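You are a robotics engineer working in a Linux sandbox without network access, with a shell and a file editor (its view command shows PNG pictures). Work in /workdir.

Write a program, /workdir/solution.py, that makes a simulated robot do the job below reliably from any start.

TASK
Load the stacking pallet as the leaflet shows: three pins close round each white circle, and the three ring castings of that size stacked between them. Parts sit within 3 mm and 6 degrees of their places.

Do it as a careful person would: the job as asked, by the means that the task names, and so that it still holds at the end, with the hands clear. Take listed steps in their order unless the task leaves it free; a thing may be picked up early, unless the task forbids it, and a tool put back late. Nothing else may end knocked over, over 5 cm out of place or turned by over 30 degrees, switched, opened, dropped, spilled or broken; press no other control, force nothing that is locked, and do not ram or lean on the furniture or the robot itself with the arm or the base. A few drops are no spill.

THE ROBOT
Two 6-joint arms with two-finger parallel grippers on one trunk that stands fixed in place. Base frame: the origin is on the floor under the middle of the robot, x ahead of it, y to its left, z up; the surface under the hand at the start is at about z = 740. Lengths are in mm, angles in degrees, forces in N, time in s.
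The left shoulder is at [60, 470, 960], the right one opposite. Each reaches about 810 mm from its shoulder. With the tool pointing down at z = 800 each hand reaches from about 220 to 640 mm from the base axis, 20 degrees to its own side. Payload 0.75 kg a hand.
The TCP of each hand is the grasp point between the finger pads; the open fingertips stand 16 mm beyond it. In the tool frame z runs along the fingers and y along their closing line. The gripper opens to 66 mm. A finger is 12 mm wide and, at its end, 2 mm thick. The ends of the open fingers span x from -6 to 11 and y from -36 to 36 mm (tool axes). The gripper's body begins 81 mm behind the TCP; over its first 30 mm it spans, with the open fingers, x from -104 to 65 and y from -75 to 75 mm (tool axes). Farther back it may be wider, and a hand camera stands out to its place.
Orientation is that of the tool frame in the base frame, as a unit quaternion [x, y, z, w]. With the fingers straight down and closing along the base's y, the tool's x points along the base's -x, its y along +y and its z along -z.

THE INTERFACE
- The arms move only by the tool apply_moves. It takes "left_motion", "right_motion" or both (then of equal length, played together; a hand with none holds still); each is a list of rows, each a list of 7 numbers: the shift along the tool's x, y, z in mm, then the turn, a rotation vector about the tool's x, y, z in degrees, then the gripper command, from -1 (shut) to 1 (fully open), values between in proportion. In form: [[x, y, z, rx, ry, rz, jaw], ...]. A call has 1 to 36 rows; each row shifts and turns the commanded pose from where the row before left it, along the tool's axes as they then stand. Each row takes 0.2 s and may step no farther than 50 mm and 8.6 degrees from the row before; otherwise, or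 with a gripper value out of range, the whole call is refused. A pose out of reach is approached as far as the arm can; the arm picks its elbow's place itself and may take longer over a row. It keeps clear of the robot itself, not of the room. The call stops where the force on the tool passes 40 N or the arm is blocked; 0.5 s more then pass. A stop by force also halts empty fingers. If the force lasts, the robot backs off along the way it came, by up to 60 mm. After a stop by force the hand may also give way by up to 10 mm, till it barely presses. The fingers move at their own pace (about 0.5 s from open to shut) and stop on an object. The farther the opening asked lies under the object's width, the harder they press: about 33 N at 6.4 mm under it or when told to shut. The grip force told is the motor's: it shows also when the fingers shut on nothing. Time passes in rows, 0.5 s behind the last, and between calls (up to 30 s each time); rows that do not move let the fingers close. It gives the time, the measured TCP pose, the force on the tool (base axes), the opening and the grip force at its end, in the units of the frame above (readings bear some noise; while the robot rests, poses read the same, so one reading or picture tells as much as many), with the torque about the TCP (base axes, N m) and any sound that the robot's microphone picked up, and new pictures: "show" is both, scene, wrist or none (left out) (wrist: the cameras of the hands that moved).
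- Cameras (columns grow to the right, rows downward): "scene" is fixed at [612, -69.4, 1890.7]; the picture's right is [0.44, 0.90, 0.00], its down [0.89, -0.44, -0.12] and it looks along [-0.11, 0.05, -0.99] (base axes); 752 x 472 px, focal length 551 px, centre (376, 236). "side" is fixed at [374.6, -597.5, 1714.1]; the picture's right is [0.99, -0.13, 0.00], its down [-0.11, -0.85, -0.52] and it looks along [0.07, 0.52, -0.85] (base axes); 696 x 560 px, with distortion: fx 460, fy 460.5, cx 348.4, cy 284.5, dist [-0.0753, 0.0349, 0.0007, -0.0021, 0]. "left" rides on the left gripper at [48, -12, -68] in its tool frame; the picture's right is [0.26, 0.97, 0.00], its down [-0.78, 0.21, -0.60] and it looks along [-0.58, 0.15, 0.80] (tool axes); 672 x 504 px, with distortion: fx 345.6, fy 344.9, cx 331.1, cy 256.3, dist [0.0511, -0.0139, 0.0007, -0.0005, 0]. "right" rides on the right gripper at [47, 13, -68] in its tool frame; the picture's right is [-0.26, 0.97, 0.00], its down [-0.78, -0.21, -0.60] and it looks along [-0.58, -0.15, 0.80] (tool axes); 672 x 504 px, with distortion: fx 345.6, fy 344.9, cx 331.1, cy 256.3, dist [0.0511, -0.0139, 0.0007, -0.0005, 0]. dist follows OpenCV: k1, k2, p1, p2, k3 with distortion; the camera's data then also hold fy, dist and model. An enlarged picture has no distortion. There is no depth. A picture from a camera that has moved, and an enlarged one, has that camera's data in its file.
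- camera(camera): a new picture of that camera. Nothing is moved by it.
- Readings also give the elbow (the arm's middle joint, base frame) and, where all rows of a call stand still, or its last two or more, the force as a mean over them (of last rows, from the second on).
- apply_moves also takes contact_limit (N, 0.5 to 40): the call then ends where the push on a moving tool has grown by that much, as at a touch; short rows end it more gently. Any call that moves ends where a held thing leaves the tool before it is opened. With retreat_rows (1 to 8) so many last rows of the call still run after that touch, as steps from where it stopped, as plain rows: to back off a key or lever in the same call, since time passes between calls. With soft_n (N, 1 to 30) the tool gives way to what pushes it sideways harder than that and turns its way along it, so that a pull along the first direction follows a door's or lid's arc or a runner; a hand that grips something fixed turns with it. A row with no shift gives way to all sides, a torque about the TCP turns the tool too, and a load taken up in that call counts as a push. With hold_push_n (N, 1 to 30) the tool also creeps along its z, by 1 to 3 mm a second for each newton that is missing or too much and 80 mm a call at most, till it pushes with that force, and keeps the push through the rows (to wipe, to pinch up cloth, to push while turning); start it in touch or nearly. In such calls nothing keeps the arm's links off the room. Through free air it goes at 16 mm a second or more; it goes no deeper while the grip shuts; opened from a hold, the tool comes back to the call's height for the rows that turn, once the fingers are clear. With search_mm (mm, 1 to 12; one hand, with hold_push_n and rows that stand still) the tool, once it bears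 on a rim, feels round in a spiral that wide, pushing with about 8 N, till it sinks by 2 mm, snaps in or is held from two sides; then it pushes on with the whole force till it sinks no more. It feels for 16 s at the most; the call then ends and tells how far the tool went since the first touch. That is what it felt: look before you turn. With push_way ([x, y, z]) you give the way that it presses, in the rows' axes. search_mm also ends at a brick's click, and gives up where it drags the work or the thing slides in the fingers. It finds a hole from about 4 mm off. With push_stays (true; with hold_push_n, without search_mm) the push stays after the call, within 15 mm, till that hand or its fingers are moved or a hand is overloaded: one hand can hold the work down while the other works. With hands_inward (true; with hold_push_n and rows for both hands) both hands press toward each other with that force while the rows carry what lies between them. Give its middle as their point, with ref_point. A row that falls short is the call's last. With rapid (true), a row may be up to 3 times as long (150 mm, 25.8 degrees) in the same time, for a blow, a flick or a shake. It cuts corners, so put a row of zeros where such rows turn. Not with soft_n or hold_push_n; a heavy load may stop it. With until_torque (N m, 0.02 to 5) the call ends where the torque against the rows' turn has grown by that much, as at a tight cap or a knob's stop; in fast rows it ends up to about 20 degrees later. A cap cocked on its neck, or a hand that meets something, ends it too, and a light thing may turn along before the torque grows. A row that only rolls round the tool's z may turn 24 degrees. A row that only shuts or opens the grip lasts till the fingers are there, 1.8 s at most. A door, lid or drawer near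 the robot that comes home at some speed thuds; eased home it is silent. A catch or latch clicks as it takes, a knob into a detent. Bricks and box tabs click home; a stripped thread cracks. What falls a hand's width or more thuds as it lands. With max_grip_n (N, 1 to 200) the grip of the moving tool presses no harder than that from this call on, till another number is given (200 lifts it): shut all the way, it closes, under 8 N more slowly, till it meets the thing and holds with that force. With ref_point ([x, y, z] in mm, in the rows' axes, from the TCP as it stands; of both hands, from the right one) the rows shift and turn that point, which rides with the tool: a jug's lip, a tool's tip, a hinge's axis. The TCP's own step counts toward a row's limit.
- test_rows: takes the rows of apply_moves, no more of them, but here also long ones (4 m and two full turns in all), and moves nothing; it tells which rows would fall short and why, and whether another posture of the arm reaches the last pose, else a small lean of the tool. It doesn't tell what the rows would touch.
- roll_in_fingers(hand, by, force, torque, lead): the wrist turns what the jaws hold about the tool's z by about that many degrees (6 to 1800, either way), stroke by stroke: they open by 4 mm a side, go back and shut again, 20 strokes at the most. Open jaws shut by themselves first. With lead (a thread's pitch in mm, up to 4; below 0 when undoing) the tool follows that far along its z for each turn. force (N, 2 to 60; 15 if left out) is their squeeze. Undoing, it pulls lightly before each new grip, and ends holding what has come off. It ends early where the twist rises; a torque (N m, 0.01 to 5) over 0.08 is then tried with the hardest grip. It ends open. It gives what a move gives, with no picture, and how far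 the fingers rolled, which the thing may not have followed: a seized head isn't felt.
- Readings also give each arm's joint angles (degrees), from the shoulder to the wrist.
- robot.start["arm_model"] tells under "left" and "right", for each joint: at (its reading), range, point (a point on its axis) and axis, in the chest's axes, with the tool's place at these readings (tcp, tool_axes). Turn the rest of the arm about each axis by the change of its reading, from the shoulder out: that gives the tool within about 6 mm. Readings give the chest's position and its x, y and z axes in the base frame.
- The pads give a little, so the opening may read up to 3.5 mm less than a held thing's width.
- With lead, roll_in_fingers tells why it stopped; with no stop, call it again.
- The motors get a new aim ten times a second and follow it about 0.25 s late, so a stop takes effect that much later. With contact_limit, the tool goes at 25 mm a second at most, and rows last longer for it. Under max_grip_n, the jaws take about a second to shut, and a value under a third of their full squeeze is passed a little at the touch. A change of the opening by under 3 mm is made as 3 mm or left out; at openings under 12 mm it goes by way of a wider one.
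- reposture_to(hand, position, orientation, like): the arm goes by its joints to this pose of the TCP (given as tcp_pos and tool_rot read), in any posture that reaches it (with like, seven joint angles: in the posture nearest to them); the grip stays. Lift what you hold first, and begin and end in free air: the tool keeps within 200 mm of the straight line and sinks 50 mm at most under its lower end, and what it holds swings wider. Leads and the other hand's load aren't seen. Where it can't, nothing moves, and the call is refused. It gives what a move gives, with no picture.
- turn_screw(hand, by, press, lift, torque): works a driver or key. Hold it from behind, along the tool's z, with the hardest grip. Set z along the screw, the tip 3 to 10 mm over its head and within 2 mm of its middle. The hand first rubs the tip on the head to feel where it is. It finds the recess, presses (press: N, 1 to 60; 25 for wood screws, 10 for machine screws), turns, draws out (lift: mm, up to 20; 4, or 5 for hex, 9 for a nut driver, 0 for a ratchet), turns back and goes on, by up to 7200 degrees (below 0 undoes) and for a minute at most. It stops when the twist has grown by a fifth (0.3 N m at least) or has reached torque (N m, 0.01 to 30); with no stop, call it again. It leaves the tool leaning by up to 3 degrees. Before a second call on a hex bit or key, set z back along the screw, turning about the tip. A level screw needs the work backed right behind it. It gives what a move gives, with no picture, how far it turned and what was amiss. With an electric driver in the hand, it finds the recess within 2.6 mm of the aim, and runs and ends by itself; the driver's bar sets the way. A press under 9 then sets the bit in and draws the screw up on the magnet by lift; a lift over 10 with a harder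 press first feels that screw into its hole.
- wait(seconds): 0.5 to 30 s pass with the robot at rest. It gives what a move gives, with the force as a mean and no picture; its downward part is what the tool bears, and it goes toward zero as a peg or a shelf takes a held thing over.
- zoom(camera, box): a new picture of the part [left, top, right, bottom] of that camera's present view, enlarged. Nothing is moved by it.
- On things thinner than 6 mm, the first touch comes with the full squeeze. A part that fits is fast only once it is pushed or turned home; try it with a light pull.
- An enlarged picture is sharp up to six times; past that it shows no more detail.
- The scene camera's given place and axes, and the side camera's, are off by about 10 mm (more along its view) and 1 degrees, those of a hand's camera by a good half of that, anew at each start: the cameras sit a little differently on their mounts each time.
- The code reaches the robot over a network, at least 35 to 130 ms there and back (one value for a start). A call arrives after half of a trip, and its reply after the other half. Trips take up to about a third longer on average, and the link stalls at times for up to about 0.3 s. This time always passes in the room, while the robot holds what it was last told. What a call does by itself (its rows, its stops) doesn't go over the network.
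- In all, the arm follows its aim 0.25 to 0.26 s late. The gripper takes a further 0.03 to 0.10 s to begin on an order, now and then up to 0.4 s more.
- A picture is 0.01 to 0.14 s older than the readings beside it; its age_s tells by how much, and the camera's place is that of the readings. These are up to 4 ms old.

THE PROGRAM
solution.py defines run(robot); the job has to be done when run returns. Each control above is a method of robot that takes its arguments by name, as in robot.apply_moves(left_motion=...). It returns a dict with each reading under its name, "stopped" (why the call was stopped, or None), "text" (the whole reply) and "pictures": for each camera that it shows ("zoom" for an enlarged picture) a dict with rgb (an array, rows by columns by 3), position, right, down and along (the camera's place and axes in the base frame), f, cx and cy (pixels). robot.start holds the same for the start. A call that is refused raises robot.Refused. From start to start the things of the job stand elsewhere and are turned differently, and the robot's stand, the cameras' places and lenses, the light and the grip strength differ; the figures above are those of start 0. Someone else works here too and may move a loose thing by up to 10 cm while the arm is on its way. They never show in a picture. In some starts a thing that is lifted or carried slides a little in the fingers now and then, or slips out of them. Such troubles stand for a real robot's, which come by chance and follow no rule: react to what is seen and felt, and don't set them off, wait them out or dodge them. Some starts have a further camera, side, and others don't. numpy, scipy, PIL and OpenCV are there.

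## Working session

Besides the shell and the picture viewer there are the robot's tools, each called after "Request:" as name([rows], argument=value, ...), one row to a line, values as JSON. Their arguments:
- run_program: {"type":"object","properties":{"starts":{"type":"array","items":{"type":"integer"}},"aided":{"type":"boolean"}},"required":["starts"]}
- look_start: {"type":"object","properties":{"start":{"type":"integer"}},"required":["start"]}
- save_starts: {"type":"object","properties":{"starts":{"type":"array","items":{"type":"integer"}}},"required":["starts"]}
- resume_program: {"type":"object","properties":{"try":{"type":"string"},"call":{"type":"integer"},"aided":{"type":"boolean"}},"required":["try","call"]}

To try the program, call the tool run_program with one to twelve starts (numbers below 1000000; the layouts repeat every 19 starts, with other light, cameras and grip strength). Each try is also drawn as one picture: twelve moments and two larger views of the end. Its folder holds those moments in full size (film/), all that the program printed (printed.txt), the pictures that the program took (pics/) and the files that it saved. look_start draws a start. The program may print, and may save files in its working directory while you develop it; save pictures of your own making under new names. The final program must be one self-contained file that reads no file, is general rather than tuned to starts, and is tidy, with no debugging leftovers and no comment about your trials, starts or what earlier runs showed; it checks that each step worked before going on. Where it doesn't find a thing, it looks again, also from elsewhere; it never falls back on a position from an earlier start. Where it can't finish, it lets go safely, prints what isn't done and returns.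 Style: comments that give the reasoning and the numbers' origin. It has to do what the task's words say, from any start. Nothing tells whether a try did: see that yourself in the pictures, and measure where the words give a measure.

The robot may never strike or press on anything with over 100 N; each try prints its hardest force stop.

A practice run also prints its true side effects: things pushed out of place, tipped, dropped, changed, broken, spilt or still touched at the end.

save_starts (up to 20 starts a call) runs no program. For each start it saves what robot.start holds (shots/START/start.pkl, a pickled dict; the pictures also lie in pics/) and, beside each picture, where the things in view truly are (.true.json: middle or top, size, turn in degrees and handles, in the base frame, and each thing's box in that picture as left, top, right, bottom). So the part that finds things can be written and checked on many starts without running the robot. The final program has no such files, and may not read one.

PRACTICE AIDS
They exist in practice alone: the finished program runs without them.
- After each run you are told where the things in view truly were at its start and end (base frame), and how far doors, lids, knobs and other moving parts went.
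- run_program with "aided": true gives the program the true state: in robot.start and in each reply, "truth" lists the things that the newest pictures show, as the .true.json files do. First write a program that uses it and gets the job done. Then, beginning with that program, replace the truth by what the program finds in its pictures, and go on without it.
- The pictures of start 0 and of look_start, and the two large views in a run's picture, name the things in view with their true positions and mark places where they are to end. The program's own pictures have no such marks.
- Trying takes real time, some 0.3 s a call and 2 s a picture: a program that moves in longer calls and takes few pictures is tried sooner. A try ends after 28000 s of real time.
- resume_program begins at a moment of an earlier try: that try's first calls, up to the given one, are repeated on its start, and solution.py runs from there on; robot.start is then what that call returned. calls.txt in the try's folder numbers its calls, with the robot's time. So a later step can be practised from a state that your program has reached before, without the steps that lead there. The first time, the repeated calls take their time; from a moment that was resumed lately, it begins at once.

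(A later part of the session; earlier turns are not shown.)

```bash
cd /workdir && sed -n 480,660p job.py
```

```text
        """The site of the pin that a hand's camera, looking from another side, finds at this guess; or None."""
        middle, before = self.middle_of(guess), None
        for arm, pic in self.near_views(middle, (25, -25)):
            if guess in HOLE_SITES and self.see_pin(arm, self.hide_things(pic, arm.camera), guess):
                return guess
            site = None if guess in HOLE_SITES else self.see_loose_pin(arm, pic, guess, True)
            if site is not None and norm(self.middle_of(site) - middle) < (25 if site.kind == "lying" else 9):
                # In a single view, much looks like a pin that leans: two views must agree on where its top is.
                if site.kind == "free" or lies_flat(site) or before and norm(self.place_of(site) - self.place_of(before)) < 8:
                    return site
                before = site
        return None

    def find_lost_pins(self):
        """Look where they were last, then all over the table: a pin that lies may roll far."""
        table = sorted(TILES, key=lambda point: norm(point - self.lost[-1]))
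        holders = [self.block[:3, 3], *apply(self.pallet, CIRCLES)]
        for guess in chain(self.near_guesses(self.lost), self.far_guesses(self.lost + table), self.near_guesses(holders)):
            # A picture may show a pin once more that has been found since it was taken.
            if any(norm(self.middle_of(guess) - self.middle_of(site)) < 10 for part, site in self.things if part is PIN):
                continue
            site = self.confirmed(guess)
            print("GUESS", guess.kind, np.array(guess.at), "->", site and (site.kind, np.array(site.at)))  # DEV
            if site is not None:
                self.things.append((PIN, site))
                self.lost = sorted(self.lost, key=lambda point: norm(point - self.place_of(site)))[1:]
                if not self.lost:
                    return


# ----------------------------------------------------------------------------
# The job
# ----------------------------------------------------------------------------

Move = namedtuple("Move", "cost arm hold source target")

RELAY_COST = 2.0  # of setting a part down on the way for the other hand or another hold, in a stance's terms
MOST_MOVES, MOST_SETBACKS = 24, 11  # in one step; a fallen pin takes up to four moves


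class Job:
    def __init__(self, robot):
        self.arms = [Arm(robot, "left"), Arm(robot, "right")]
        self.bench = Bench(robot, self.arms)
        self.setbacks = 0  # in the present step

    # -- Planning

    def lying_pose(self, site, hold):
        """A lying pin's pose, rolled so that this hold comes from above."""
        return self.bench.pose_of(site) @ flat_pose(0, 0, 0, np.pi * (tilt_of(hold) < 0))

    def gap(self, site, picking):
        if site.kind == "stack":
            return RELEASE_GAP + 2 * picking
        return LYING_GAP if site.kind == "lying" else PICK_GAP if picking or site.kind == "free" else RELEASE_GAP

    def stance(self, arm, ground, part, hold, site, picking, most_strain):
        openings = (part.opening(hold), part.opening(hold, self.gap(site, picking)))
        # Beside what is laid on the mat the fingertips may touch first, and a leaning ring's height is unsure by as much.
        may_drop = 5.0 * (site.kind == "leaning" or not picking and (part is not PIN or site.kind == "lying"))
        if site.kind == "stack":
            # Between the pins the fingers may not get right down: a ring is let fall the rest, or taken by its upper half.
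            may_drop = 9.0 if picking else 20.0
        place = self.lying_pose(site, hold) if site.kind == "lying" else self.bench.pose_of(site)
        return best_stance(arm, ground, hold, place, site.kind != "lying", openings, may_drop, most_strain, max(self.setbacks - 1, 0))

    def costs(self, part, holds, site, picking):
        """The cost of a stance at this site, for each arm and each hold."""
        ground = self.bench.ground(site)
        # Only after a setback is an arm taken to the very end of its reach.
        most_strain = 1.38 if self.setbacks else 1.3
        return np.array([[self.stance(arm, ground, part, hold, site, picking, most_strain).cost for hold, _ in holds] for arm in self.arms])

    def spots(self, radius, near, count):
        """So many places on the mat with this much room, the nearest to a point first, well within an arm's reach."""
        ground, found = self.bench.ground(), []
        grid = [np.array([x, y, TABLE_Z]) for x in range(280, 660, 25) for y in range(-500, 501, 25)]
        for spot in sorted(grid, key=lambda spot: norm(spot - near)):
            in_reach = any(380 < norm((spot - arm.shoulder)[:2]) < 640 for arm in self.arms)
            if len(found) < count and in_reach and all(norm(spot - other) > 60 for other in found) and ground.is_free(spot[:2], radius):
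                found.append(spot)
        return found

    def rests(self, part):
        """Where a part can wait between the arms: a pin in a spare hole, a ring on the mat in front of the pallet."""
        if part is PIN:
            return [site for site in self.bench.empty_holes() if site.kind == "pallet" and (PIN, site) not in STEPS]
        return [Site("free", tuple(spot + Z * RING_H)) for spot in self.spots(part.radius + 10, apply(self.bench.pallet, -X * 150), 8)]

    def mat_rests(self, near):
        """Where a pin can be stood on the mat, and where and which way it can be laid down."""
        spots = self.spots(50, near, 8)
        return ([Site("free", tuple(spot + Z * PIN_LENGTH)) for spot in spots],
                [lying_site(spot + Z * PIN_R, heading) for spot in spots[:4] for heading in np.radians(np.arange(0, 360, 45))])

    def route(self, part, holds, sources, targets, rests):
        """The first move on the easiest way from any source to any target, straight or by one of the rests, with the whole way's cost."""
        own = np.array([cost for _, cost in holds])

        def cheapest(taking, putting):
            moves = [Move(np.inf, None, None, None, None)]
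            for (source, first), (target, second) in product(taking.items(), putting.items()):
                cost = first + second + own
                arm, hold = np.unravel_index(cost.argmin(), cost.shape)
                moves.append(Move(cost[arm, hold], self.arms[arm], holds[hold][0], source, target))
            return min(moves, key=lambda move: move.cost)

        taking = {site: self.costs(part, holds, site, True) for site in sources}
        if all(np.isinf(cost).all() for cost in taking.values()):
            return cheapest({}, {})
        placing = {site: self.costs(part, holds, site, False) for site in targets}
        move = cheapest(taking, placing)
        for rest in rests if move.cost > RELAY_COST + 1 else []:
            there = {rest: self.costs(part, holds, rest, True)}
            first = cheapest(taking, there)
            whole = first.cost + RELAY_COST + cheapest(there, placing).cost
            if whole < move.cost:
                move = first._replace(cost=whole)
        return move

    def options(self, part, target):
        """Moves toward having such a part at the target: first to stand up what lies, then with what is on its way, then with the rest."""
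        sites = [site for thing, site in self.bench.things if thing is part and (thing, site) not in STEPS]
        for site in sites:
            if site.kind == "lying":
                yield self.route(PIN, LYING_HOLDS, [site], *self.mat_rests(self.bench.place_of(site)))
        for kind in ("leaning", "free", "pallet", "block"):
            yield self.route(part, part.holds, [site for site in sites if site.kind == kind], [target], self.rests(part))

    def next_move(self, part, target):
        for move in self.options(part, target):
            if np.isfinite(move.cost):
                print("plan", part.name, target.at, "cost %.1f" % move.cost, move.arm.name, "tilt %.0f" % np.degrees(tilt_of(move.hold)), "depth %.0f" % -apply(move.hold, GRIP_POINT)[2], move.source.kind, np.array(move.source.at), "->", move.target.kind, np.array(move.target.at))  # DEV
                return move
        self.setbacks += 2  # this is worth fewer tries than other troubles
        message = "no %s is to be seen that a hand has room and reach to bring to its place" % part.name
        # A fallen pin may have been seen wrongly, or have rolled on since.
        fallen = [site for thing, site in self.bench.things if thing is PIN and site not in HOLE_SITES]
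        raise self.bench.lose(fallen[0], message) if fallen else Trouble(message)

    def turned(self, arm, part, hold, site, picking):
        """The part's pose at the site, turned to the arm's best heading; and how far above it the hand must stop."""
        stance = self.stance(arm, self.bench.ground(site), part, hold, site, picking, 1.45)
        if np.isinf(stance.cost):
            raise Trouble("the %s hand has no room or reach for the %s" % (arm.name, part.name))
        return stance.place, stance.drop

    # -- Handling

    def pick(self, arm, part, hold, site):
        """Take the part up; False if it has been moved so far that the plan is to be made anew."""
        bench = self.bench
        bench.clear_for(arm)
        arm.jaw = MAX_OPENING
        place = self.turned(arm, part, hold, site, True)[0]
        arm.travel(arm.overview(bench.block[:3, 3], yaw_of(place), min(tilt_of(hold), 0.45)) if site.kind == "block" else arm.backed(place @ hold))
        site = bench.see_source(arm, part, site, True)
        if norm(bench.place_of(site) - place[:3, 3]) > 30:
            return False

        # Look again from just above: the arm's errors change over the last hand's width.
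        arm.jaw = part.opening(hold, self.gap(site, True))
        place = self.turned(arm, part, hold, site, True)[0]
        arm.travel(shift(Z * (34 if part is PIN else 26)) @ place @ hold)
        site = bench.see_source(arm, part, site, False)
        place = self.lying_pose(site, hold) if site.kind == "lying" else pose(place[:3, :3], bench.place_of(site))
        # The arm's height is unsure by 3 mm, so for what lies flat the fingertips go down until they rest lightly beside it.
        if lies_flat(site):
            arm.settle(shift(Z * 7) @ place @ hold, GRIP_POINT, 1.5, 8, 3)
            arm.touch_down(place @ hold)
        elif part is PIN:
            arm.settle(place @ hold, GRIP_POINT, 1.0, 8)
        else:
            # With only 3 mm to spare on either side, fingers that span the ring come in along their length.
            arm.settle(shift(Z * 7) @ place @ hold if part.by_wall(hold) else place @ hold @ shift(-Z * 18), GRIP_POINT, 1.5, 8, 3)
            arm.line(shift(-Z * 3) @ place @ hold, 4, free=False)
        self.close_on(arm, part, hold, site, place)

        gripped = arm.tool
        arm.line(shift(Z * 30) @ gripped, 6, free=False)
```

```bash
cd /workdir && grep -n "plan medium" runs/030_start43/dev.txt; awk '/plan medium/{c++} c>=1' runs/030_start43/dev.txt | cut -c1-200 | head -110
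```

```text
286:plan medium ring (1, 0) cost 6.2 left tilt 30 depth 9 free [581.4 302.6 756. ] -> stack [1 0]
303:plan medium ring (1, 1) cost 3.1 left tilt 30 depth 9 free [419.1 433.6 756. ] -> stack [1 1]
325:plan medium ring (1, 2) cost 2.9 right tilt 6 depth 10 free [ 599.1 -344.4  756. ] -> free [330. -25. 756.]
335:plan medium ring (1, 2) cost 0.9 left tilt 39 depth 9 free [330. -25. 756.] -> stack [1 2]
385:plan medium ring (1, 2) cost 0.9 left tilt 39 depth 9 free [408.1  45.5 756. ] -> stack [1 2]
plan medium ring (1, 0) cost 6.2 left tilt 30 depth 9 free [581.4 302.6 756. ] -> stack [1 0]
  ring 117 1.0 [-0.1 -0.1] [-0.3 -0.3 -0.1]
  ring 92 0.96 [ 0. -0.] [-0.1  0.   0. ]
  grip at [-1.5 -0.8 -0.1]
  lifted 13.8 [-0.   0.5 25.2]
  held 65 0.77 [ 0.5 -0.1] [-0.5 -0.8  0.1] 
  held 69 0.82 [-0.1 -0.3] [ 0.2  0.1 -0.2] 
  pallet True 118 0.9 [ 0.1 -0.1  0.2] [ 0.2 -0.1 -0.7]
  held 72 0.86 [ 0.1 -0. ] [-0.  -0.1 -0. ] 
  pallet False 82 0.8 [-0.  -0.1  0.1] [-0.  -0.2 -0. ]
  over [-0.4 -0.6  4.9]
  cones [ -0.1  -0.7 -13.5]
  down [ 0.6 -0.3 16.2] 16.6
  let go [ 0.  -0.7 16.2] [ 0.   0.  16.6]
  sprang [ 0.4 -0.7  1.9]
  pallet True 120 0.8 [ 0. -0. -0.] [ 0.3 -0.1 -0.1]
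  placed 53 0.93 [ 0.1 -0. ] [ 0.1 -0.5 -0.3]
plan medium ring (1, 1) cost 3.1 left tilt 30 depth 9 free [419.1 433.6 756. ] -> stack [1 1]
  ring 115 0.98 [ 0.1 -0.1] [-0.8  0.5 -0.1]
  ring 94 0.98 [-0.  0.] [ 0. -0.  0.]
  grip at [ 0.3 -2.1 -0.1]
  lifted 13.8 [ 2.5 -1.7 29.3]
  held 77 0.91 [-0.7 -1.9] [ 0.5 -0.4 -0.7] 
  held 73 0.86 [-0.2 -0.2] [ 0.   0.1 -0.2] 
  pallet True 88 0.79 [-0.1  0.  -0.1] [ 0.6  0.4 -0.6]
  held 69 0.81 [ 0.  -0.1] [ 0. -0. -0.] 
  pallet False 60 0.71 [ 0.  -0.1  0.1] [ 0.2 -0.1  0.1]
  over [-0.4 -1.1  4.7]
  cones [ -0.6   0.9 -12.4]
  down [-1.5  1.4 -0.6] 0.0
  centre [ 0.5  2.  -0.6]
  centre [ 1.2  1.9 -0.5]
  centre [ 0.2  1.3 -0.1]
  centre [-1.4 -1.6 -0.6]
  centre [ 0.4 -0.9 -0.4]
  let go [-0.5 -0.9 -0.4] [-2.7 -2.9 -4. ]
  sprang [-0.2  0.8 -0.8]
  pallet True 98 0.76 [ 0.  -0.   0.1] [0.  0.1 0.3]
  placed 65 0.89 [-0.2 -0.2] [-0.5 -1.1 -0.4]
plan medium ring (1, 2) cost 2.9 right tilt 6 depth 10 free [ 599.1 -344.4  756. ] -> free [330. -25. 756.]
  ring 110 0.99 [-0. -0.] [ 0.3 -0.1 -0. ]
  ring 90 1.0 [-0.  0.] [ 0. -0.  0.]
  grip at [ 1.3 -0.1 -0.4]
  lifted 13.3 [-1.9 -1.2 22.9]
  held 70 1.0 [ 0.2 -0.1] [-0.2  0.4 -0.1] 
  held 69 0.99 [-0.1 -0.2] [ 0.1 -0.2 -0.2] 
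  touch 6 [ 0.8 -0.4 -2.4]
  touch 10 [ 0.9 -0.3 -2.4]
  sprang [ 6.3 -3.1  0.8]
plan medium ring (1, 2) cost 0.9 left tilt 39 depth 9 free [330. -25. 756.] -> stack [1 2]
  ring 112 0.97 [-0.1 -0.1] [ 0.7  2.1 -0.1]
  ring 94 0.95 [0. 0.] [-0.1 -0.   0. ]
  grip at [0.3 0.  0.3]
  lifted 13.8 [-1.  -0.7 25.3]
  held 24 0.26 [-6.  -2.6] [ 5.8  0.9 -9.6] SLID
  held 21 0.28 [-0.8 -5.8] [ 8.1  0.3 -0.1] SLID
  pallet False 81 0.79 [ 0.1 -0.   0.1] [0.2 0.2 1. ]
  held 25 0.32 [ 0.1 -6.3] [ 8.7  0.3 -0.2] SLID
  pallet False 62 0.75 [ 0.1 -0.1  0.1] [-0.3 -0.1 -0. ]
  over [ 0.2 -0.2  5.9]
  cones [ 2.1 -0.  -9.8]
  down [5.4 2.  9.3] 0.0
  down [7.1 3.1 8.5] 0.0
RETRY
  held 22 0.29 [ 0.1 -4.7] [6.  0.2 0.8] SLID
  pallet False 58 0.72 [-0. -0.  0.] [-0.1 -0.1 -0.1]
  held 29 0.39 [ 0.8 -5.6] [8.6 0.  0.2] SLID
  pallet False 56 0.69 [ 0.  0. -0.] [ 0.2 -0.1  0.1]
  over [0.1 0.3 6.9]
  cones [ -0.1   0.1 -10.6]
  down [3.  2.7 8.1] 0.0
  down [4.4 3.1 7.9] 0.0
RETRY
  held 30 0.4 [ 0.9 -4.7] [8.1 0.2 0.6] SLID
  pallet False 63 0.77 [-0. -0.  0.] [-0.1 -0.1 -0.1]
  held 24 0.32 [-0.2 -4.5] [6.6 0.3 0.5] SLID
  pallet False 57 0.7 [ 0. -0.  0.] [0.1 0.  0. ]
  over [-0.8 -0.   5.1]
  cones [  1.6  -0.2 -10. ]
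  down [4.3 1.6 8.1] 0.0
  down [6.3 2.3 8.2] 0.0
RETRY
  held 25 0.33 [ 0.5 -4.7] [7.9 0.2 0.4] SLID
  pallet False 61 0.76 [-0. -0.  0.] [-0.2 -0.  -0.1]
  held 28 0.37 [ 0.1 -5.1] [7.7 0.6 0.4] SLID
  pallet False 55 0.69 [-0.   0.1 -0. ] [0.3 0.1 0.1]
  over [-0.1  0.5  7.2]
  cones [ -2.8  -0.7 -14.8]
  down [1.  2.4 7.5] 0.0
  down [2.9 2.9 7.1] 0.0
RETRY
  held 25 0.34 [ 0.2 -4.3] [7.7 0.6 0.4] SLID
  pallet False 63 0.77 [-0.  -0.1 -0. ] [-0.4  0.2 -0.2]
Setback: the medium ring does not go into its place
unload free [405.  50. 756.]
  held 33 0.37 [-5.2 -6.6] [ 5.1  1.1 -7.8] SLID
  touch 6 [ 4.  -2.9  7.7]
  sprang [ 0.6  3.1 -4.9]
  survey 0.78 [(1, 408.0, 45.0), (2, 687.0, 306.0), (2, 631.0, -212.0), (2, 775.0, 494.0)]
plan medium ring (1, 2) cost 0.9 left tilt 39 depth 9 free [408.1  45.5 756. ] -> stack [1 2]
  ring 116 0.99 [-0.1 -0.1] [ 0.7  1.  -0.1]
  ring 95 0.97 [-0.  0.] [-0.   0.1  0. ]
  grip at [ 0.3 -1.1  0.2]
  lifted 15.0 [ 0.2  0.1 25.7]
  held 63 0.79 [ 0.1 -0.6] [-1.8 -1.2  0.3] 
  held 71 0.85 [  0.3 -10.1] [ 1.9  0.7 -0.8] 
  pallet False 72 0.8 [ 0.   0.  -0.1] [0.7 0.2 0.6]
  held 61 0.72 [-0. -0.] [-0.  0. -0.] 
  pallet False 64 0.77 [ 0.  -0.1  0.1] [-0.4 -0.1 -0.6]
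  over [0.4 0.3 5.6]
```

```bash
cd /workdir && ls runs/030_start43 | head -30; ls runs/030_start43/film; cat devhook.py; cat t3.py
```

```text
calls.txt
dev.txt
film
film.png
lines.txt
log.pkl
pics
printed.txt
solution.py
00_0s.png
01_44s.png
02_87s.png
03_155s.png
04_249s.png
05_360s.png
06_556s.png
07_726s.png
08_902s.png
09_1057s.png
10_1242s.png
11_1431s.png


import pickle, time
np.set_printoptions(precision=1, suppress=True, linewidth=200)
LOG = []
def note(tag, arm=None, pic=None, **kw):
    if arm is not None:
        kw.update(arm=arm.name, read=arm.read, tool=arm.tool, eye=arm.eye, opening=arm.opening)
    if pic is not None:
        kw.update(key=pic.key, last=getattr(pic, 'last', None))
    LOG.append(dict(tag=tag, **kw))
    pickle.dump(LOG, open('log.pkl', 'wb'))
_init = Picture.__init__
def _init2(self, data):
    _init(self, data); self.key = int(np.asarray(data['rgb'])[::7, ::7].astype(np.int64).sum())
Picture.__init__ = _init2
TRUTH = [None]
DROPS = {'pin': 0, 'ring': 0, 'stack': 0, 'lean': 0}
def dev_start(robot):
    global RNG
    RNG = np.random.default_rng(int(robot.start["left_tcp_pos"][0] * 10))
    cam = robot.camera
    def camera(**kw):
        r = cam(**kw); TRUTH[0] = r.get("truth"); return r
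    try: robot.camera = camera
    except Exception as e: print("no hook", e)
def dev_truth(job, arm):
    if TRUTH[0] is not None:
        arm.look()
        near = sorted(TRUTH[0], key=lambda t: norm(np.array(t["centre"]) - arm.tool[:3, 3]))[:1]
        dprint("  TRUE", [(t["name"], t["centre"], t.get("tilt")) for t in near], apply(arm.tool @ inv(arm.hold), PIN_MIDDLE))
COUNT = {"pin": 0, "ring": 0, "stack": 0, "lean": 0}
def dev_drop(job, arm):
    kind = "pin" if arm.part is PIN else "ring"
    if COUNT[kind] >= DROPS[kind] or RNG.random() > 0.5 or abs(tilt_of(arm.hold)) > 0.85: return
    COUNT[kind] += 1
    up = RNG.uniform(0, 50); side = RNG.uniform(0, 120) if up > 15 else 0
    arm.line(arm.raised(shift(Z * up) @ arm.tool) if side else shift(Z * up) @ arm.tool, 15)
    way = job.bench.pallet[:3, 3] - arm.tool[:3, 3]; way[2] = 0
    if side: arm.line(shift(side * way / norm(way)) @ arm.tool, 15)
    print("FAKE DROP", arm.part.name, arm.tool[:3, 3])
    part, arm.part = arm.part, None
    arm.grip(arm.opening + 8); arm.part = part; arm.grip(0)
def dev_drop2(job, arm):
    if COUNT['stack'] >= DROPS['stack'] or RNG.random() > 0.3: return
    COUNT['stack'] += 1
    print("FAKE DROP in stack", arm.part.name, arm.tool[:3, 3])
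    part, arm.part = arm.part, None
    arm.grip(min(arm.opening + 8, 66)); arm.line(shift(Z * 40) @ arm.tool, 8); arm.part = part; arm.grip(0)
def dev_drop3(job, arm, site):
    if arm.part is PIN or site.kind != 'free' or COUNT['lean'] >= DROPS['lean'] or RNG.random() > 0.6: return
    b, r = job.bench, arm.part.radius
    for _ in range(60):
        kind = RNG.integers(3)
        if kind == 0: p = apply(b.block, rot(Z * np.pi / 2 * RNG.integers(4)) @ [62 + RNG.uniform(-0.5, 0.8) * r, RNG.uniform(-62, 62), 0])
        elif kind == 1: p = apply(b.pallet, [-76 - RNG.uniform(-0.2, 0.8) * r, RNG.uniform(-170, 180), 0])
        else:
            others = [(q, s) for q, s in b.things if q is not PIN and s.kind == 'free']
            if not others: continue
            q, s = others[RNG.integers(len(others))]
            p = b.place_of(s) + around(q.radius + RNG.uniform(0, 0.8) * r, RNG.uniform(0, 360))
        if not 380 < norm((p - arm.shoulder)[:2]) < 640 or p[0] < 290 or p[0] > 640: continue
        T = flat_pose(p[0], p[1], 850, arm.bearing(p)) @ arm.hold
        if arm.strain(arm.to_read(arm.raised(T))) < 1: break
    else: return
    COUNT['lean'] += 1
    arm.travel(arm.raised(T))
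    print("FAKE DROP lean", ('block', 'pallet', 'ring')[kind], arm.part.name, p[:2])
    part, arm.part = arm.part, None
    arm.grip(min(arm.opening + 8, 66)); arm.part = part; arm.grip(0)

import sys as _sys
_SEEN = set()
def _line(code, line):
    if code.co_filename.endswith('solution.py'):
        with open('lines.txt', 'a') as f: f.write(_SRC[line - 1].strip() + '\n')
    return _sys.monitoring.DISABLE
_start = dev_start
def dev_start(robot):
    global _SRC
    _start(robot)
    try:
        _SRC = open('solution.py').read().split('\n')
        _sys.monitoring.use_tool_id(1, 'cov'); _sys.monitoring.register_callback(1, _sys.monitoring.events.LINE, _line); _sys.monitoring.set_events(1, _sys.monitoring.events.LINE)
    except Exception as e: print('no coverage', e)

import builtins
def dprint(*a, **k):
    with open('dev.txt', 'a') as f: builtins.print(*a, file=f, **k)
    if str(a[0]).split()[0:1] in (['CUT'], ['STRAIN'], ['RETRY'], ['NOT'], ['END'], ['FAKE'], ['GUESS'], ['REFUSED'], ['unload'], ['RECENTRE']): builtins.print(*a, **k)
def print(*a, **k):
    with open('dev.txt', 'a') as f: builtins.print(*a, file=f, **k)
    builtins.print(*a, **k)
import sys; from dev import *
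L=runlog(sys.argv[1]); tag=sys.argv[2]; idx=[int(x) for x in sys.argv[3].split(',')]
S=[l for l in L if l['tag']==tag]
ims=[]
for i in idx:
    l=S[i]; p=getpic(l); ims.append(showfit(p,s=1) if l.get('last') is not None else canvas(p,1))
cv2.imwrite('v/a.png',tile(ims,int(sys.argv[4]) if len(sys.argv)>4 else 3))
print(len(S))
```

```bash
cd /workdir && sed -n 1,420p vis.py
```

```text
import copy
from collections import namedtuple
from contextlib import suppress
from functools import lru_cache
from itertools import chain, product

import cv2
import numpy as np
from scipy.spatial import ConvexHull
from scipy.spatial.transform import Rotation

# ----------------------------------------------------------------------------
# Geometry. Lengths are mm, poses are 4 x 4 matrices.
# ----------------------------------------------------------------------------

X, Y, Z = np.eye(3)


def rot(vector):
    return cv2.Rodrigues(np.asarray(vector, float))[0]


def rotvec(matrix):
    return Rotation.from_matrix(matrix).as_rotvec()


def pose(R, p):
    T = np.eye(4)
    T[:3, :3], T[:3, 3] = R, p
    return T


def shift(p):
    return pose(np.eye(3), p)


def flat_pose(x, y, z, yaw=0.0):
    return pose(rot(Z * yaw), [x, y, z])


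def twist(x):
    return pose(rot(x[:3]), x[3:])


def inv(T):
    return pose(T[:3, :3].T, -T[:3, :3].T @ T[:3, 3])


def apply(T, points):
    return np.asarray(points, float) @ T[:3, :3].T + T[:3, 3]


def norm(v):
    return np.linalg.norm(v, axis=-1)


def wrap(angle):
    return (angle + np.pi) % (2 * np.pi) - np.pi


def turn_onto(a, b):
    """The smallest rotation that takes unit vector a to unit vector b."""
    axis = np.cross(a, b)
    return rot(axis / max(norm(axis), 1e-12) * np.arctan2(norm(axis), a @ b))


def difference(A, B):
    """The small turn and shift, in A's frame, that lead from pose A to pose B."""
    D = inv(A) @ B
    return np.r_[rotvec(D[:3, :3]), D[:3, 3]]


def adjoint(T):
    """Carries a small turn and shift from the frame T into the frame that T is given in."""
    R, p = T[:3, :3], T[:3, 3]
    return np.block([[R, np.zeros((3, 3))], [np.cross(p, R.T).T, R]])


def spread(degrees, mm):
    """A pose's covariance from its standard errors, one for all axes or one for each."""
    return np.diag(np.r_[np.radians(degrees) * np.ones(3), mm * np.ones(3)] ** 2)


def carried(T, covariance):
    return adjoint(T) @ covariance @ adjoint(T).T


def hull_of(points):
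    return points[ConvexHull(points).vertices]


def around(radius, degrees):
    a = np.radians(np.asarray(degrees, float))
    return np.stack([radius * np.cos(a), radius * np.sin(a), 0 * a], -1)


# ----------------------------------------------------------------------------
# The parts' shapes, measured in enlarged pictures. Every part's frame has its
# origin in the middle of its top face, with z up.
# ----------------------------------------------------------------------------

TABLE_Z = 740.0

RING_R = (42.0, 36.0, 30.0)  # large, medium, small: circles 1, 2, 3
BORE_R = (27.9, 22.9, 17.9)
RING_H, TOP_CHAMFER, FOOT_CHAMFER = 16.0, 1.05, 1.35

# Pallet: y runs from circle 3 to circle 1. Six holes lie round each circle; the
# three close ones take the pins and leave a ring 1.2 mm of play.
PALLET_H = 24.0
PALLET_BOX = np.array([[-76.0, -174.3], [76.0, 186.2]])
CIRCLES = np.array([[0.0, 118.0, 0.0], [0.0, 0.0, 0.0], [0.0, -109.0, 0.0]])
PIN_HOLES = np.array([c + around(r + 8.2, [0, 120, -120]) for c, r in zip(CIRCLES, RING_R)])
SPARE_HOLES = np.array([c + around(r + 17.2, [180, 60, -60]) for c, r in zip(CIRCLES, RING_R)])
HOLES = np.concatenate([PIN_HOLES.reshape(-1, 3), SPARE_HOLES.reshape(-1, 3)])
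HOLE_R = 6.15  # outer edge of the chamfer
LINE_WIDTH = 2.5  # the white circle; its outer edge is the ring's

# The leaflet is A3 and leans back on a stand.
LEAFLET_HALF, LEAFLET_SLOPE = 212.0, np.radians(60)

# The block that holds the pins in a 3 x 3 grid.
BLOCK_HALF, BLOCK_H = 62.0, 22.0
BLOCK_BOX = np.outer([-1, 1], [BLOCK_HALF] * 2)
BLOCK_HOLES = np.array([[x, y, 0.0] for x in (-44, 0, 44) for y in (-44, 0, 44)])

PIN_R, PIN_LENGTH, PIN_ABOVE = 7.0, 71.0, 55.0  # PIN_ABOVE: what stands out of a hole
PIN_TOP_R, PIN_CONE, SPIGOT_R, SPIGOT_LENGTH = 3.85, 8.0, 5.0, PIN_LENGTH - PIN_ABOVE
PINS_TOP_Z = TABLE_Z + PALLET_H + PIN_ABOVE

# Three straight edges that outline a finger for the hand's camera: tool frame,
# with y counted from the gripping face.
FINGER_EDGES = np.array([[[8.82, 1.81, 16], [16.15, 17.26, -20]],
                         [[-0.97, 0.0, 16], [8.82, 0.0, 16]],
                         [[-13.82, 3.44, -20], [-0.97, 0.0, 16]]])


# ----------------------------------------------------------------------------
# Pictures, and laying a part's outline over one.
# ----------------------------------------------------------------------------

class Picture:
    def __init__(self, data):
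        rgb = cv2.GaussianBlur(np.asarray(data["rgb"], np.float32), (0, 0), 0.7)
        self.rgb = rgb
        # Logarithms and ratios, so that shade and exposure matter little.
        self.light = np.log(rgb.mean(2) + 10)
        self.green = np.log(rgb[..., 1] + 10) - np.log(rgb[..., 0] + 10)
        self.blue = np.log(rgb[..., 2] + 10) - self.light
        self.size = np.array(self.light.shape[::-1])
        self.f = np.array([data["f"], data.get("fy", data["f"])], float)
        self.c = np.array([data["cx"], data["cy"]], float) - 0.5
        self.dist = np.array(data.get("dist", np.zeros(5)), float)
        axes = np.column_stack([data["right"], data["down"], data["along"]])
        self.pose = pose(Rotation.from_matrix(axes).as_matrix(), data["position"])
        self.free = np.ones(self.light.shape, np.uint8)  # 0 where something is known to be in the way

    def copy(self):
        twin = copy.copy(self)
        twin.free = self.free.copy()
        return twin

    def project(self, points):
        depth = np.maximum(points[..., 2], 1e-3)
        x, y = np.clip(points[..., 0] / depth, -3, 3), np.clip(points[..., 1] / depth, -3, 3)
        k1, k2, p1, p2 = self.dist[:4]
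        r2 = np.minimum(x * x + y * y, 2.0)
        k = 1 + k1 * r2 + k2 * r2 * r2
        u = x * k + 2 * p1 * x * y + p2 * (r2 + 2 * x * x)
        v = y * k + 2 * p2 * x * y + p1 * (r2 + 2 * y * y)
        return np.where(points[..., 2:] > 1, np.stack([u, v], -1) * self.f + self.c, -999.0)

    def rays(self, pixels):
        K = np.array([[self.f[0], 0, self.c[0]], [0, self.f[1], self.c[1]], [0, 0, 1]])
        xy = cv2.undistortPoints(np.asarray(pixels, float).reshape(-1, 1, 2), K, self.dist)[:, 0]
        rays = np.column_stack([xy, np.ones(len(xy))])
        return rays / norm(rays)[:, None]

    def visible(self, pixels, margin=3):
        inside = np.all((pixels >= margin) & (pixels <= self.size - 1 - margin), axis=-1)
        at = np.clip(np.round(pixels), 0, self.size - 1).astype(int)
        return inside & (self.free[at[..., 1], at[..., 0]] > 0)

    def hide(self, points, grow=4):
        """Rule out what the hull of these points (camera frame) covers."""
        points = points[points[:, 2] > 5]
        if len(points) > 2:
            hull = cv2.convexHull(np.round(self.project(points)).astype(np.int32))
            cv2.fillConvexPoly(self.free, hull, 0)
            cv2.polylines(self.free, [hull], True, 0, 2 * grow)

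    def sample(self, image, pixels):
        pixels = pixels.astype(np.float32)
        return cv2.remap(image, pixels[..., 0], pixels[..., 1], cv2.INTER_LINEAR, borderMode=cv2.BORDER_REPLICATE)

    def plan_view(self, T, xs, ys):
        """The pixels that show a grid on the plane z = 0 of the frame T (to camera), and which are seen."""
        grid = np.stack([*np.meshgrid(xs, ys, indexing="ij"), np.zeros((len(xs), len(ys)))], -1)
        pixels = self.project(apply(T, grid))
        return pixels, self.visible(pixels, 1)


# An outline is three arrays: points, the direction out of the part at each, and the direction along the edge.

def circle_outline(centre, radius, n):
    degrees = (np.arange(n) + 0.5) * 360 / n
    return np.asarray(centre) + around(radius, degrees), around(1, degrees), around(1, degrees + 90)


def line_outline(a, b, out, n):
    a, b = np.asarray(a, float), np.asarray(b, float)
    points = a + np.outer((np.arange(n) + 1) / (n + 1), b - a)
    return points, np.tile(np.asarray(out, float), (n, 1)), np.tile((b - a) / norm(b - a), (n, 1))


def corners_of(box):
    (x0, y0), (x1, y1) = box
    return np.array([[x0, y0, 0], [x1, y0, 0], [x1, y1, 0], [x0, y1, 0]], float)


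def slab_outline(box, height, eye_point):
    """A slab's edges against the mat as seen from this point: the foot of a side that shows, else its top."""
    lines, corners = [], corners_of(box)
    for a, b in zip(corners, np.roll(corners, -1, 0)):
        along = (b - a) / norm(b - a)
        out = np.cross(along, Z)
        shows = (eye_point - a) @ out / eye_point[2]
        down = Z * height * (shows > 0)
        # Of a side that shows as a strip under 12 pixels wide, the top may be taken for the foot. The corners are cut off.
        if not 0.03 < shows < 0.27:
            lines.append(line_outline(a + 5 * along - down, b - 5 * along - down, out, int(norm(b - a) / 4)))
    return join(lines)


def join(parts):
    return [np.concatenate(x) for x in zip(*parts)]


def select(outline, keep):
    return [x[keep] for x in outline]


def outline_pixels(pic, T, outline):
    """Where the outline lies in the picture, its outward normals there, and the pixels per mm across it."""
    points, out, along = outline
    uv = pic.project(apply(T, points))
    t = pic.project(apply(T, points + 0.1 * along)) - uv
    normals = np.stack([t[:, 1], -t[:, 0]], 1) / np.maximum(norm(t), 1e-9)[:, None]
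    per_mm = np.sum((pic.project(apply(T, points + 0.1 * out)) - uv) * normals, 1) * 10
    return uv, normals * np.where(per_mm < 0, -1, 1)[:, None], np.abs(per_mm)


def search_across(pic, T, outline, reach, response, least, weight=1.0):
    """Look up to `reach` pixels to both sides of each point for the peak of response(read, per_mm).

    read(image, d) gives the image d pixels outward of every place looked at.
    Returns the points, the pixels found, the normals and weights (0: nothing found).
    """
    uv, normals, per_mm = outline_pixels(pic, T, outline)
    if len(uv) == 0:
        return outline[0], uv, normals, np.zeros(0)
    offsets = np.arange(-reach, reach + 0.1, 0.5)

    def read(image, d):
        return pic.sample(image, uv[:, None] + normals[:, None] * (offsets + d)[..., None])

    values = response(read, per_mm[:, None])
    values = values * pic.visible(uv[:, None] + normals[:, None] * offsets[:, None])
    k = np.clip(values.argmax(1), 1, len(offsets) - 2)
    a, b, c = (values[np.arange(len(k)), k + j] for j in (-1, 0, 1))
    at = offsets[k] + 0.5 * np.clip(0.5 * (a - c) / np.minimum(a - 2 * b + c, -1e-9), -0.5, 0.5)
    found = (b >= np.maximum(a, c)) & (b > least) & (a != 0) & (c != 0) & pic.visible(uv)
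    return outline[0], uv + normals * at[:, None], normals, found * weight


def rise(image):
    """The response to an edge where the image is higher outside the part."""
    return lambda read, per_mm: read(image, 1.0) - read(image, -1.0)


def any_edge(pic):
    """The response to an edge of either sign, in brightness or in colour."""
    def response(read, per_mm):
        steps = [weight * rise(image)(read, per_mm) for image, weight in ((pic.light, 1), (pic.green, 1.5), (pic.blue, 1.5))]
        return np.sqrt(np.sum(np.square(steps), 0))
    return response


def grey_edge(pic):
    """The response to an edge with the green mat or a buff board outside of it and grey metal inside."""
    return lambda read, per_mm: np.maximum(rise(pic.green)(read, per_mm), -1.5 * rise(pic.blue)(read, per_mm))


def solve_pose(pic, T, matches, prior, doubt, scale, rounds=4):
    """The pose (part to camera) that lays points on their pixels, held toward `prior`.

    doubt: covariance of the prior (three angles, three lengths, in the part's frame).
    Misses beyond `scale` pixels count little. Returns the pose, each point's miss and the pose's covariance.
    """
    points, found, normals, weight = matches
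    stiffness = np.linalg.inv(doubt)

    def misses(U):
        return np.sum((pic.project(apply(U, points)) - found) * normals, 1)

    for _ in range(rounds):
        r = misses(T)
        J = np.column_stack([(misses(T @ twist(s)) - r) / s.sum() for s in np.diag([1e-4] * 3 + [1e-2] * 3)])
        w = weight / (1 + (r / scale) ** 2) ** 2
        covariance = np.linalg.inv(J.T @ (J * w[:, None]) + stiffness)
        T = T @ twist(-covariance @ (J.T @ (w * r) + stiffness @ difference(prior, T)))
    return T, misses(T), covariance


def likeliest(pic, T, outline, moves, response, full):
    """Of the poses T @ move, the one that lays most of the outline on edges; `full` is a clear edge's response."""
    normals, per_mm = outline_pixels(pic, T, outline)[1:]
    poses = T @ moves
    uv = pic.project(outline[0] @ poses[:, :3, :3].transpose(0, 2, 1) + poses[:, None, :3, 3])
    values = response(lambda image, d: pic.sample(image, uv + 2 * d * normals), per_mm)
    return poses[np.argmax(np.sum(np.clip(values, 0, full) * pic.visible(uv), 1))]


Fit = namedtuple("Fit", "pose hits share covariance")


def fit_outline(pic, T, search, prior, doubt, reaches):
    """Search and solve in turns with a shrinking reach; count the points in sight that end on an edge."""
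    for reach in reaches:
        matches = search(T, reach)
        T, r, covariance = solve_pose(pic, T, matches, prior, doubt, reach / 3)
    pic.last = (T, matches, r)  # DEV
    hits = int(np.sum((matches[3] > 0) & (np.abs(r) < 1.2)))
    return Fit(T, hits, hits / max(int(pic.visible(pic.project(apply(T, matches[0]))).sum()), 1), covariance)


# ----------------------------------------------------------------------------
# The fingers
# ----------------------------------------------------------------------------

def finger_outline(opening):
    lines = []
    for side in (1, -1):
        for edge, out, n in zip(FINGER_EDGES, (Y + Z, -Y, -Y), (16, 6, 16)):
            a, b = (edge + Y * opening / 2) * [1, side, 1]
            lines.append(line_outline(a, b, out * [1, side, 1], n))
    return join(lines)


def find_fingers(pic, opening, given):
    """Where the tool truly is for the hand's camera, from the black fingers' outline."""
    outline = finger_outline(opening)
    normals = outline_pixels(pic, given, outline)[1]
    # The mount is off by some 4 mm, and by more along the view: search four times as far.
    grid = np.stack(np.meshgrid(np.arange(-16, 16.1), np.arange(-16, 16.1), np.arange(-26, 26.1, 2)), -1).reshape(-1, 3)
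    uv = pic.project(apply(given, outline[0])[None] + grid[:, None])
    step = pic.sample(pic.light, uv + 4 * normals) - pic.sample(pic.light, uv - 4 * normals)
    score = np.clip(step, -0.2, 0.5).sum(1)
    T = shift(grid[score >= score.max() - 0.5].mean(0)) @ given
    gray = np.exp(pic.light)
    return fit_outline(pic, T, lambda T, reach: search_across(pic, T, outline, reach, rise(gray), 8.0),
                       given, carried(inv(given), spread(0.7, 10.0)), (12, 6, 3))


def finger_shape(opening, side, heights=(16, -20, -45)):
    """Corners of a finger's cross-sections (tool frame). It is a wedge that stops growing 61 mm from its end."""
    corners = []
    for z in heights:
        run = min(16 - z, 61) / 36
        for x in (8.8 + 7.4 * run, -1.0 - 12.9 * run):
            corners += [[x, side * (opening / 2 + y), z] for y in (3.0 * run, min(1.8 + 15.5 * run, 27))]
    return np.array(corners)


def hide_fingers(pic, eye, opening, sides=(1, -1)):
    for side in sides:
        pic.hide(apply(eye, finger_shape(opening, side)))
        pic.hide(apply(eye, [[x, side * (opening / 2 + y), z] for x in (-25, 28) for y in (3, 28) for z in (-42, -55)]))


# ----------------------------------------------------------------------------
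# The pallet
# ----------------------------------------------------------------------------

def best_placing(image, stamps):
    """Slide each stamp (odd size) over the image: (score, row, column, stamp number) of the best fit."""
    best = (-np.inf,)
    for n, stamp in enumerate(stamps):
        score = cv2.filter2D(image, -1, stamp.astype(np.float32), borderType=cv2.BORDER_CONSTANT)
        i, j = np.unravel_index(score.argmax(), score.shape)
        best = max(best, (score[i, j], i, j, n))
    return best


def find_pallet(pic, camera):
    """The pallet's pose from a far view, by the pattern of its dark holes; None if it isn't seen."""
    step, z = 2.0, TABLE_Z + PALLET_H
    xs, ys = np.arange(230, 850, step), np.arange(-560, 560, step)
    pixels, seen = pic.plan_view(inv(camera) @ shift(Z * z), xs, ys)
    light = pic.sample(pic.light, pixels)
    filled = cv2.morphologyEx(light, cv2.MORPH_CLOSE, cv2.getStructuringElement(cv2.MORPH_ELLIPSE, (9, 9)))
    dark = np.clip(cv2.GaussianBlur(filled - light, (0, 0), 1.5), 0, 0.45) / 0.45 * seen
    n = 95  # cells: room for the hole farthest from the middle
    dark = np.pad(dark, n).astype(np.float32)
    best = (0,)
    for yaw in np.radians(np.arange(-180, 180, 1.5)):
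        cells = np.round(apply(flat_pose(0, 0, 0, yaw), HOLES)[:, :2] / step).astype(int) + n
        score = sum(dark[i:i + len(xs), j:j + len(ys)] for i, j in cells)
        # Of placings that score alike, take the one amid them.
        i, j = np.unravel_index(cv2.GaussianBlur(score, (0, 0), 1.0).argmax(), score.shape)
        best = max(best, (score[i - 1:i + 2, j - 1:j + 2].sum() / 9, xs[i], ys[j], yaw))
    return flat_pose(best[1], best[2], z, best[3]) if best[0] > 0.55 * len(HOLES) else None


def dark_spots(pic):
    """Middles and lengths (pixels) of the dark ellipses in a picture."""
    half = cv2.resize(pic.light, None, fx=0.5, fy=0.5, interpolation=cv2.INTER_AREA)
    filled = cv2.morphologyEx(half, cv2.MORPH_CLOSE, cv2.getStructuringElement(cv2.MORPH_ELLIPSE, (31, 31)))
    depth = cv2.resize(filled, tuple(pic.size)) - pic.light
    spots = []
```

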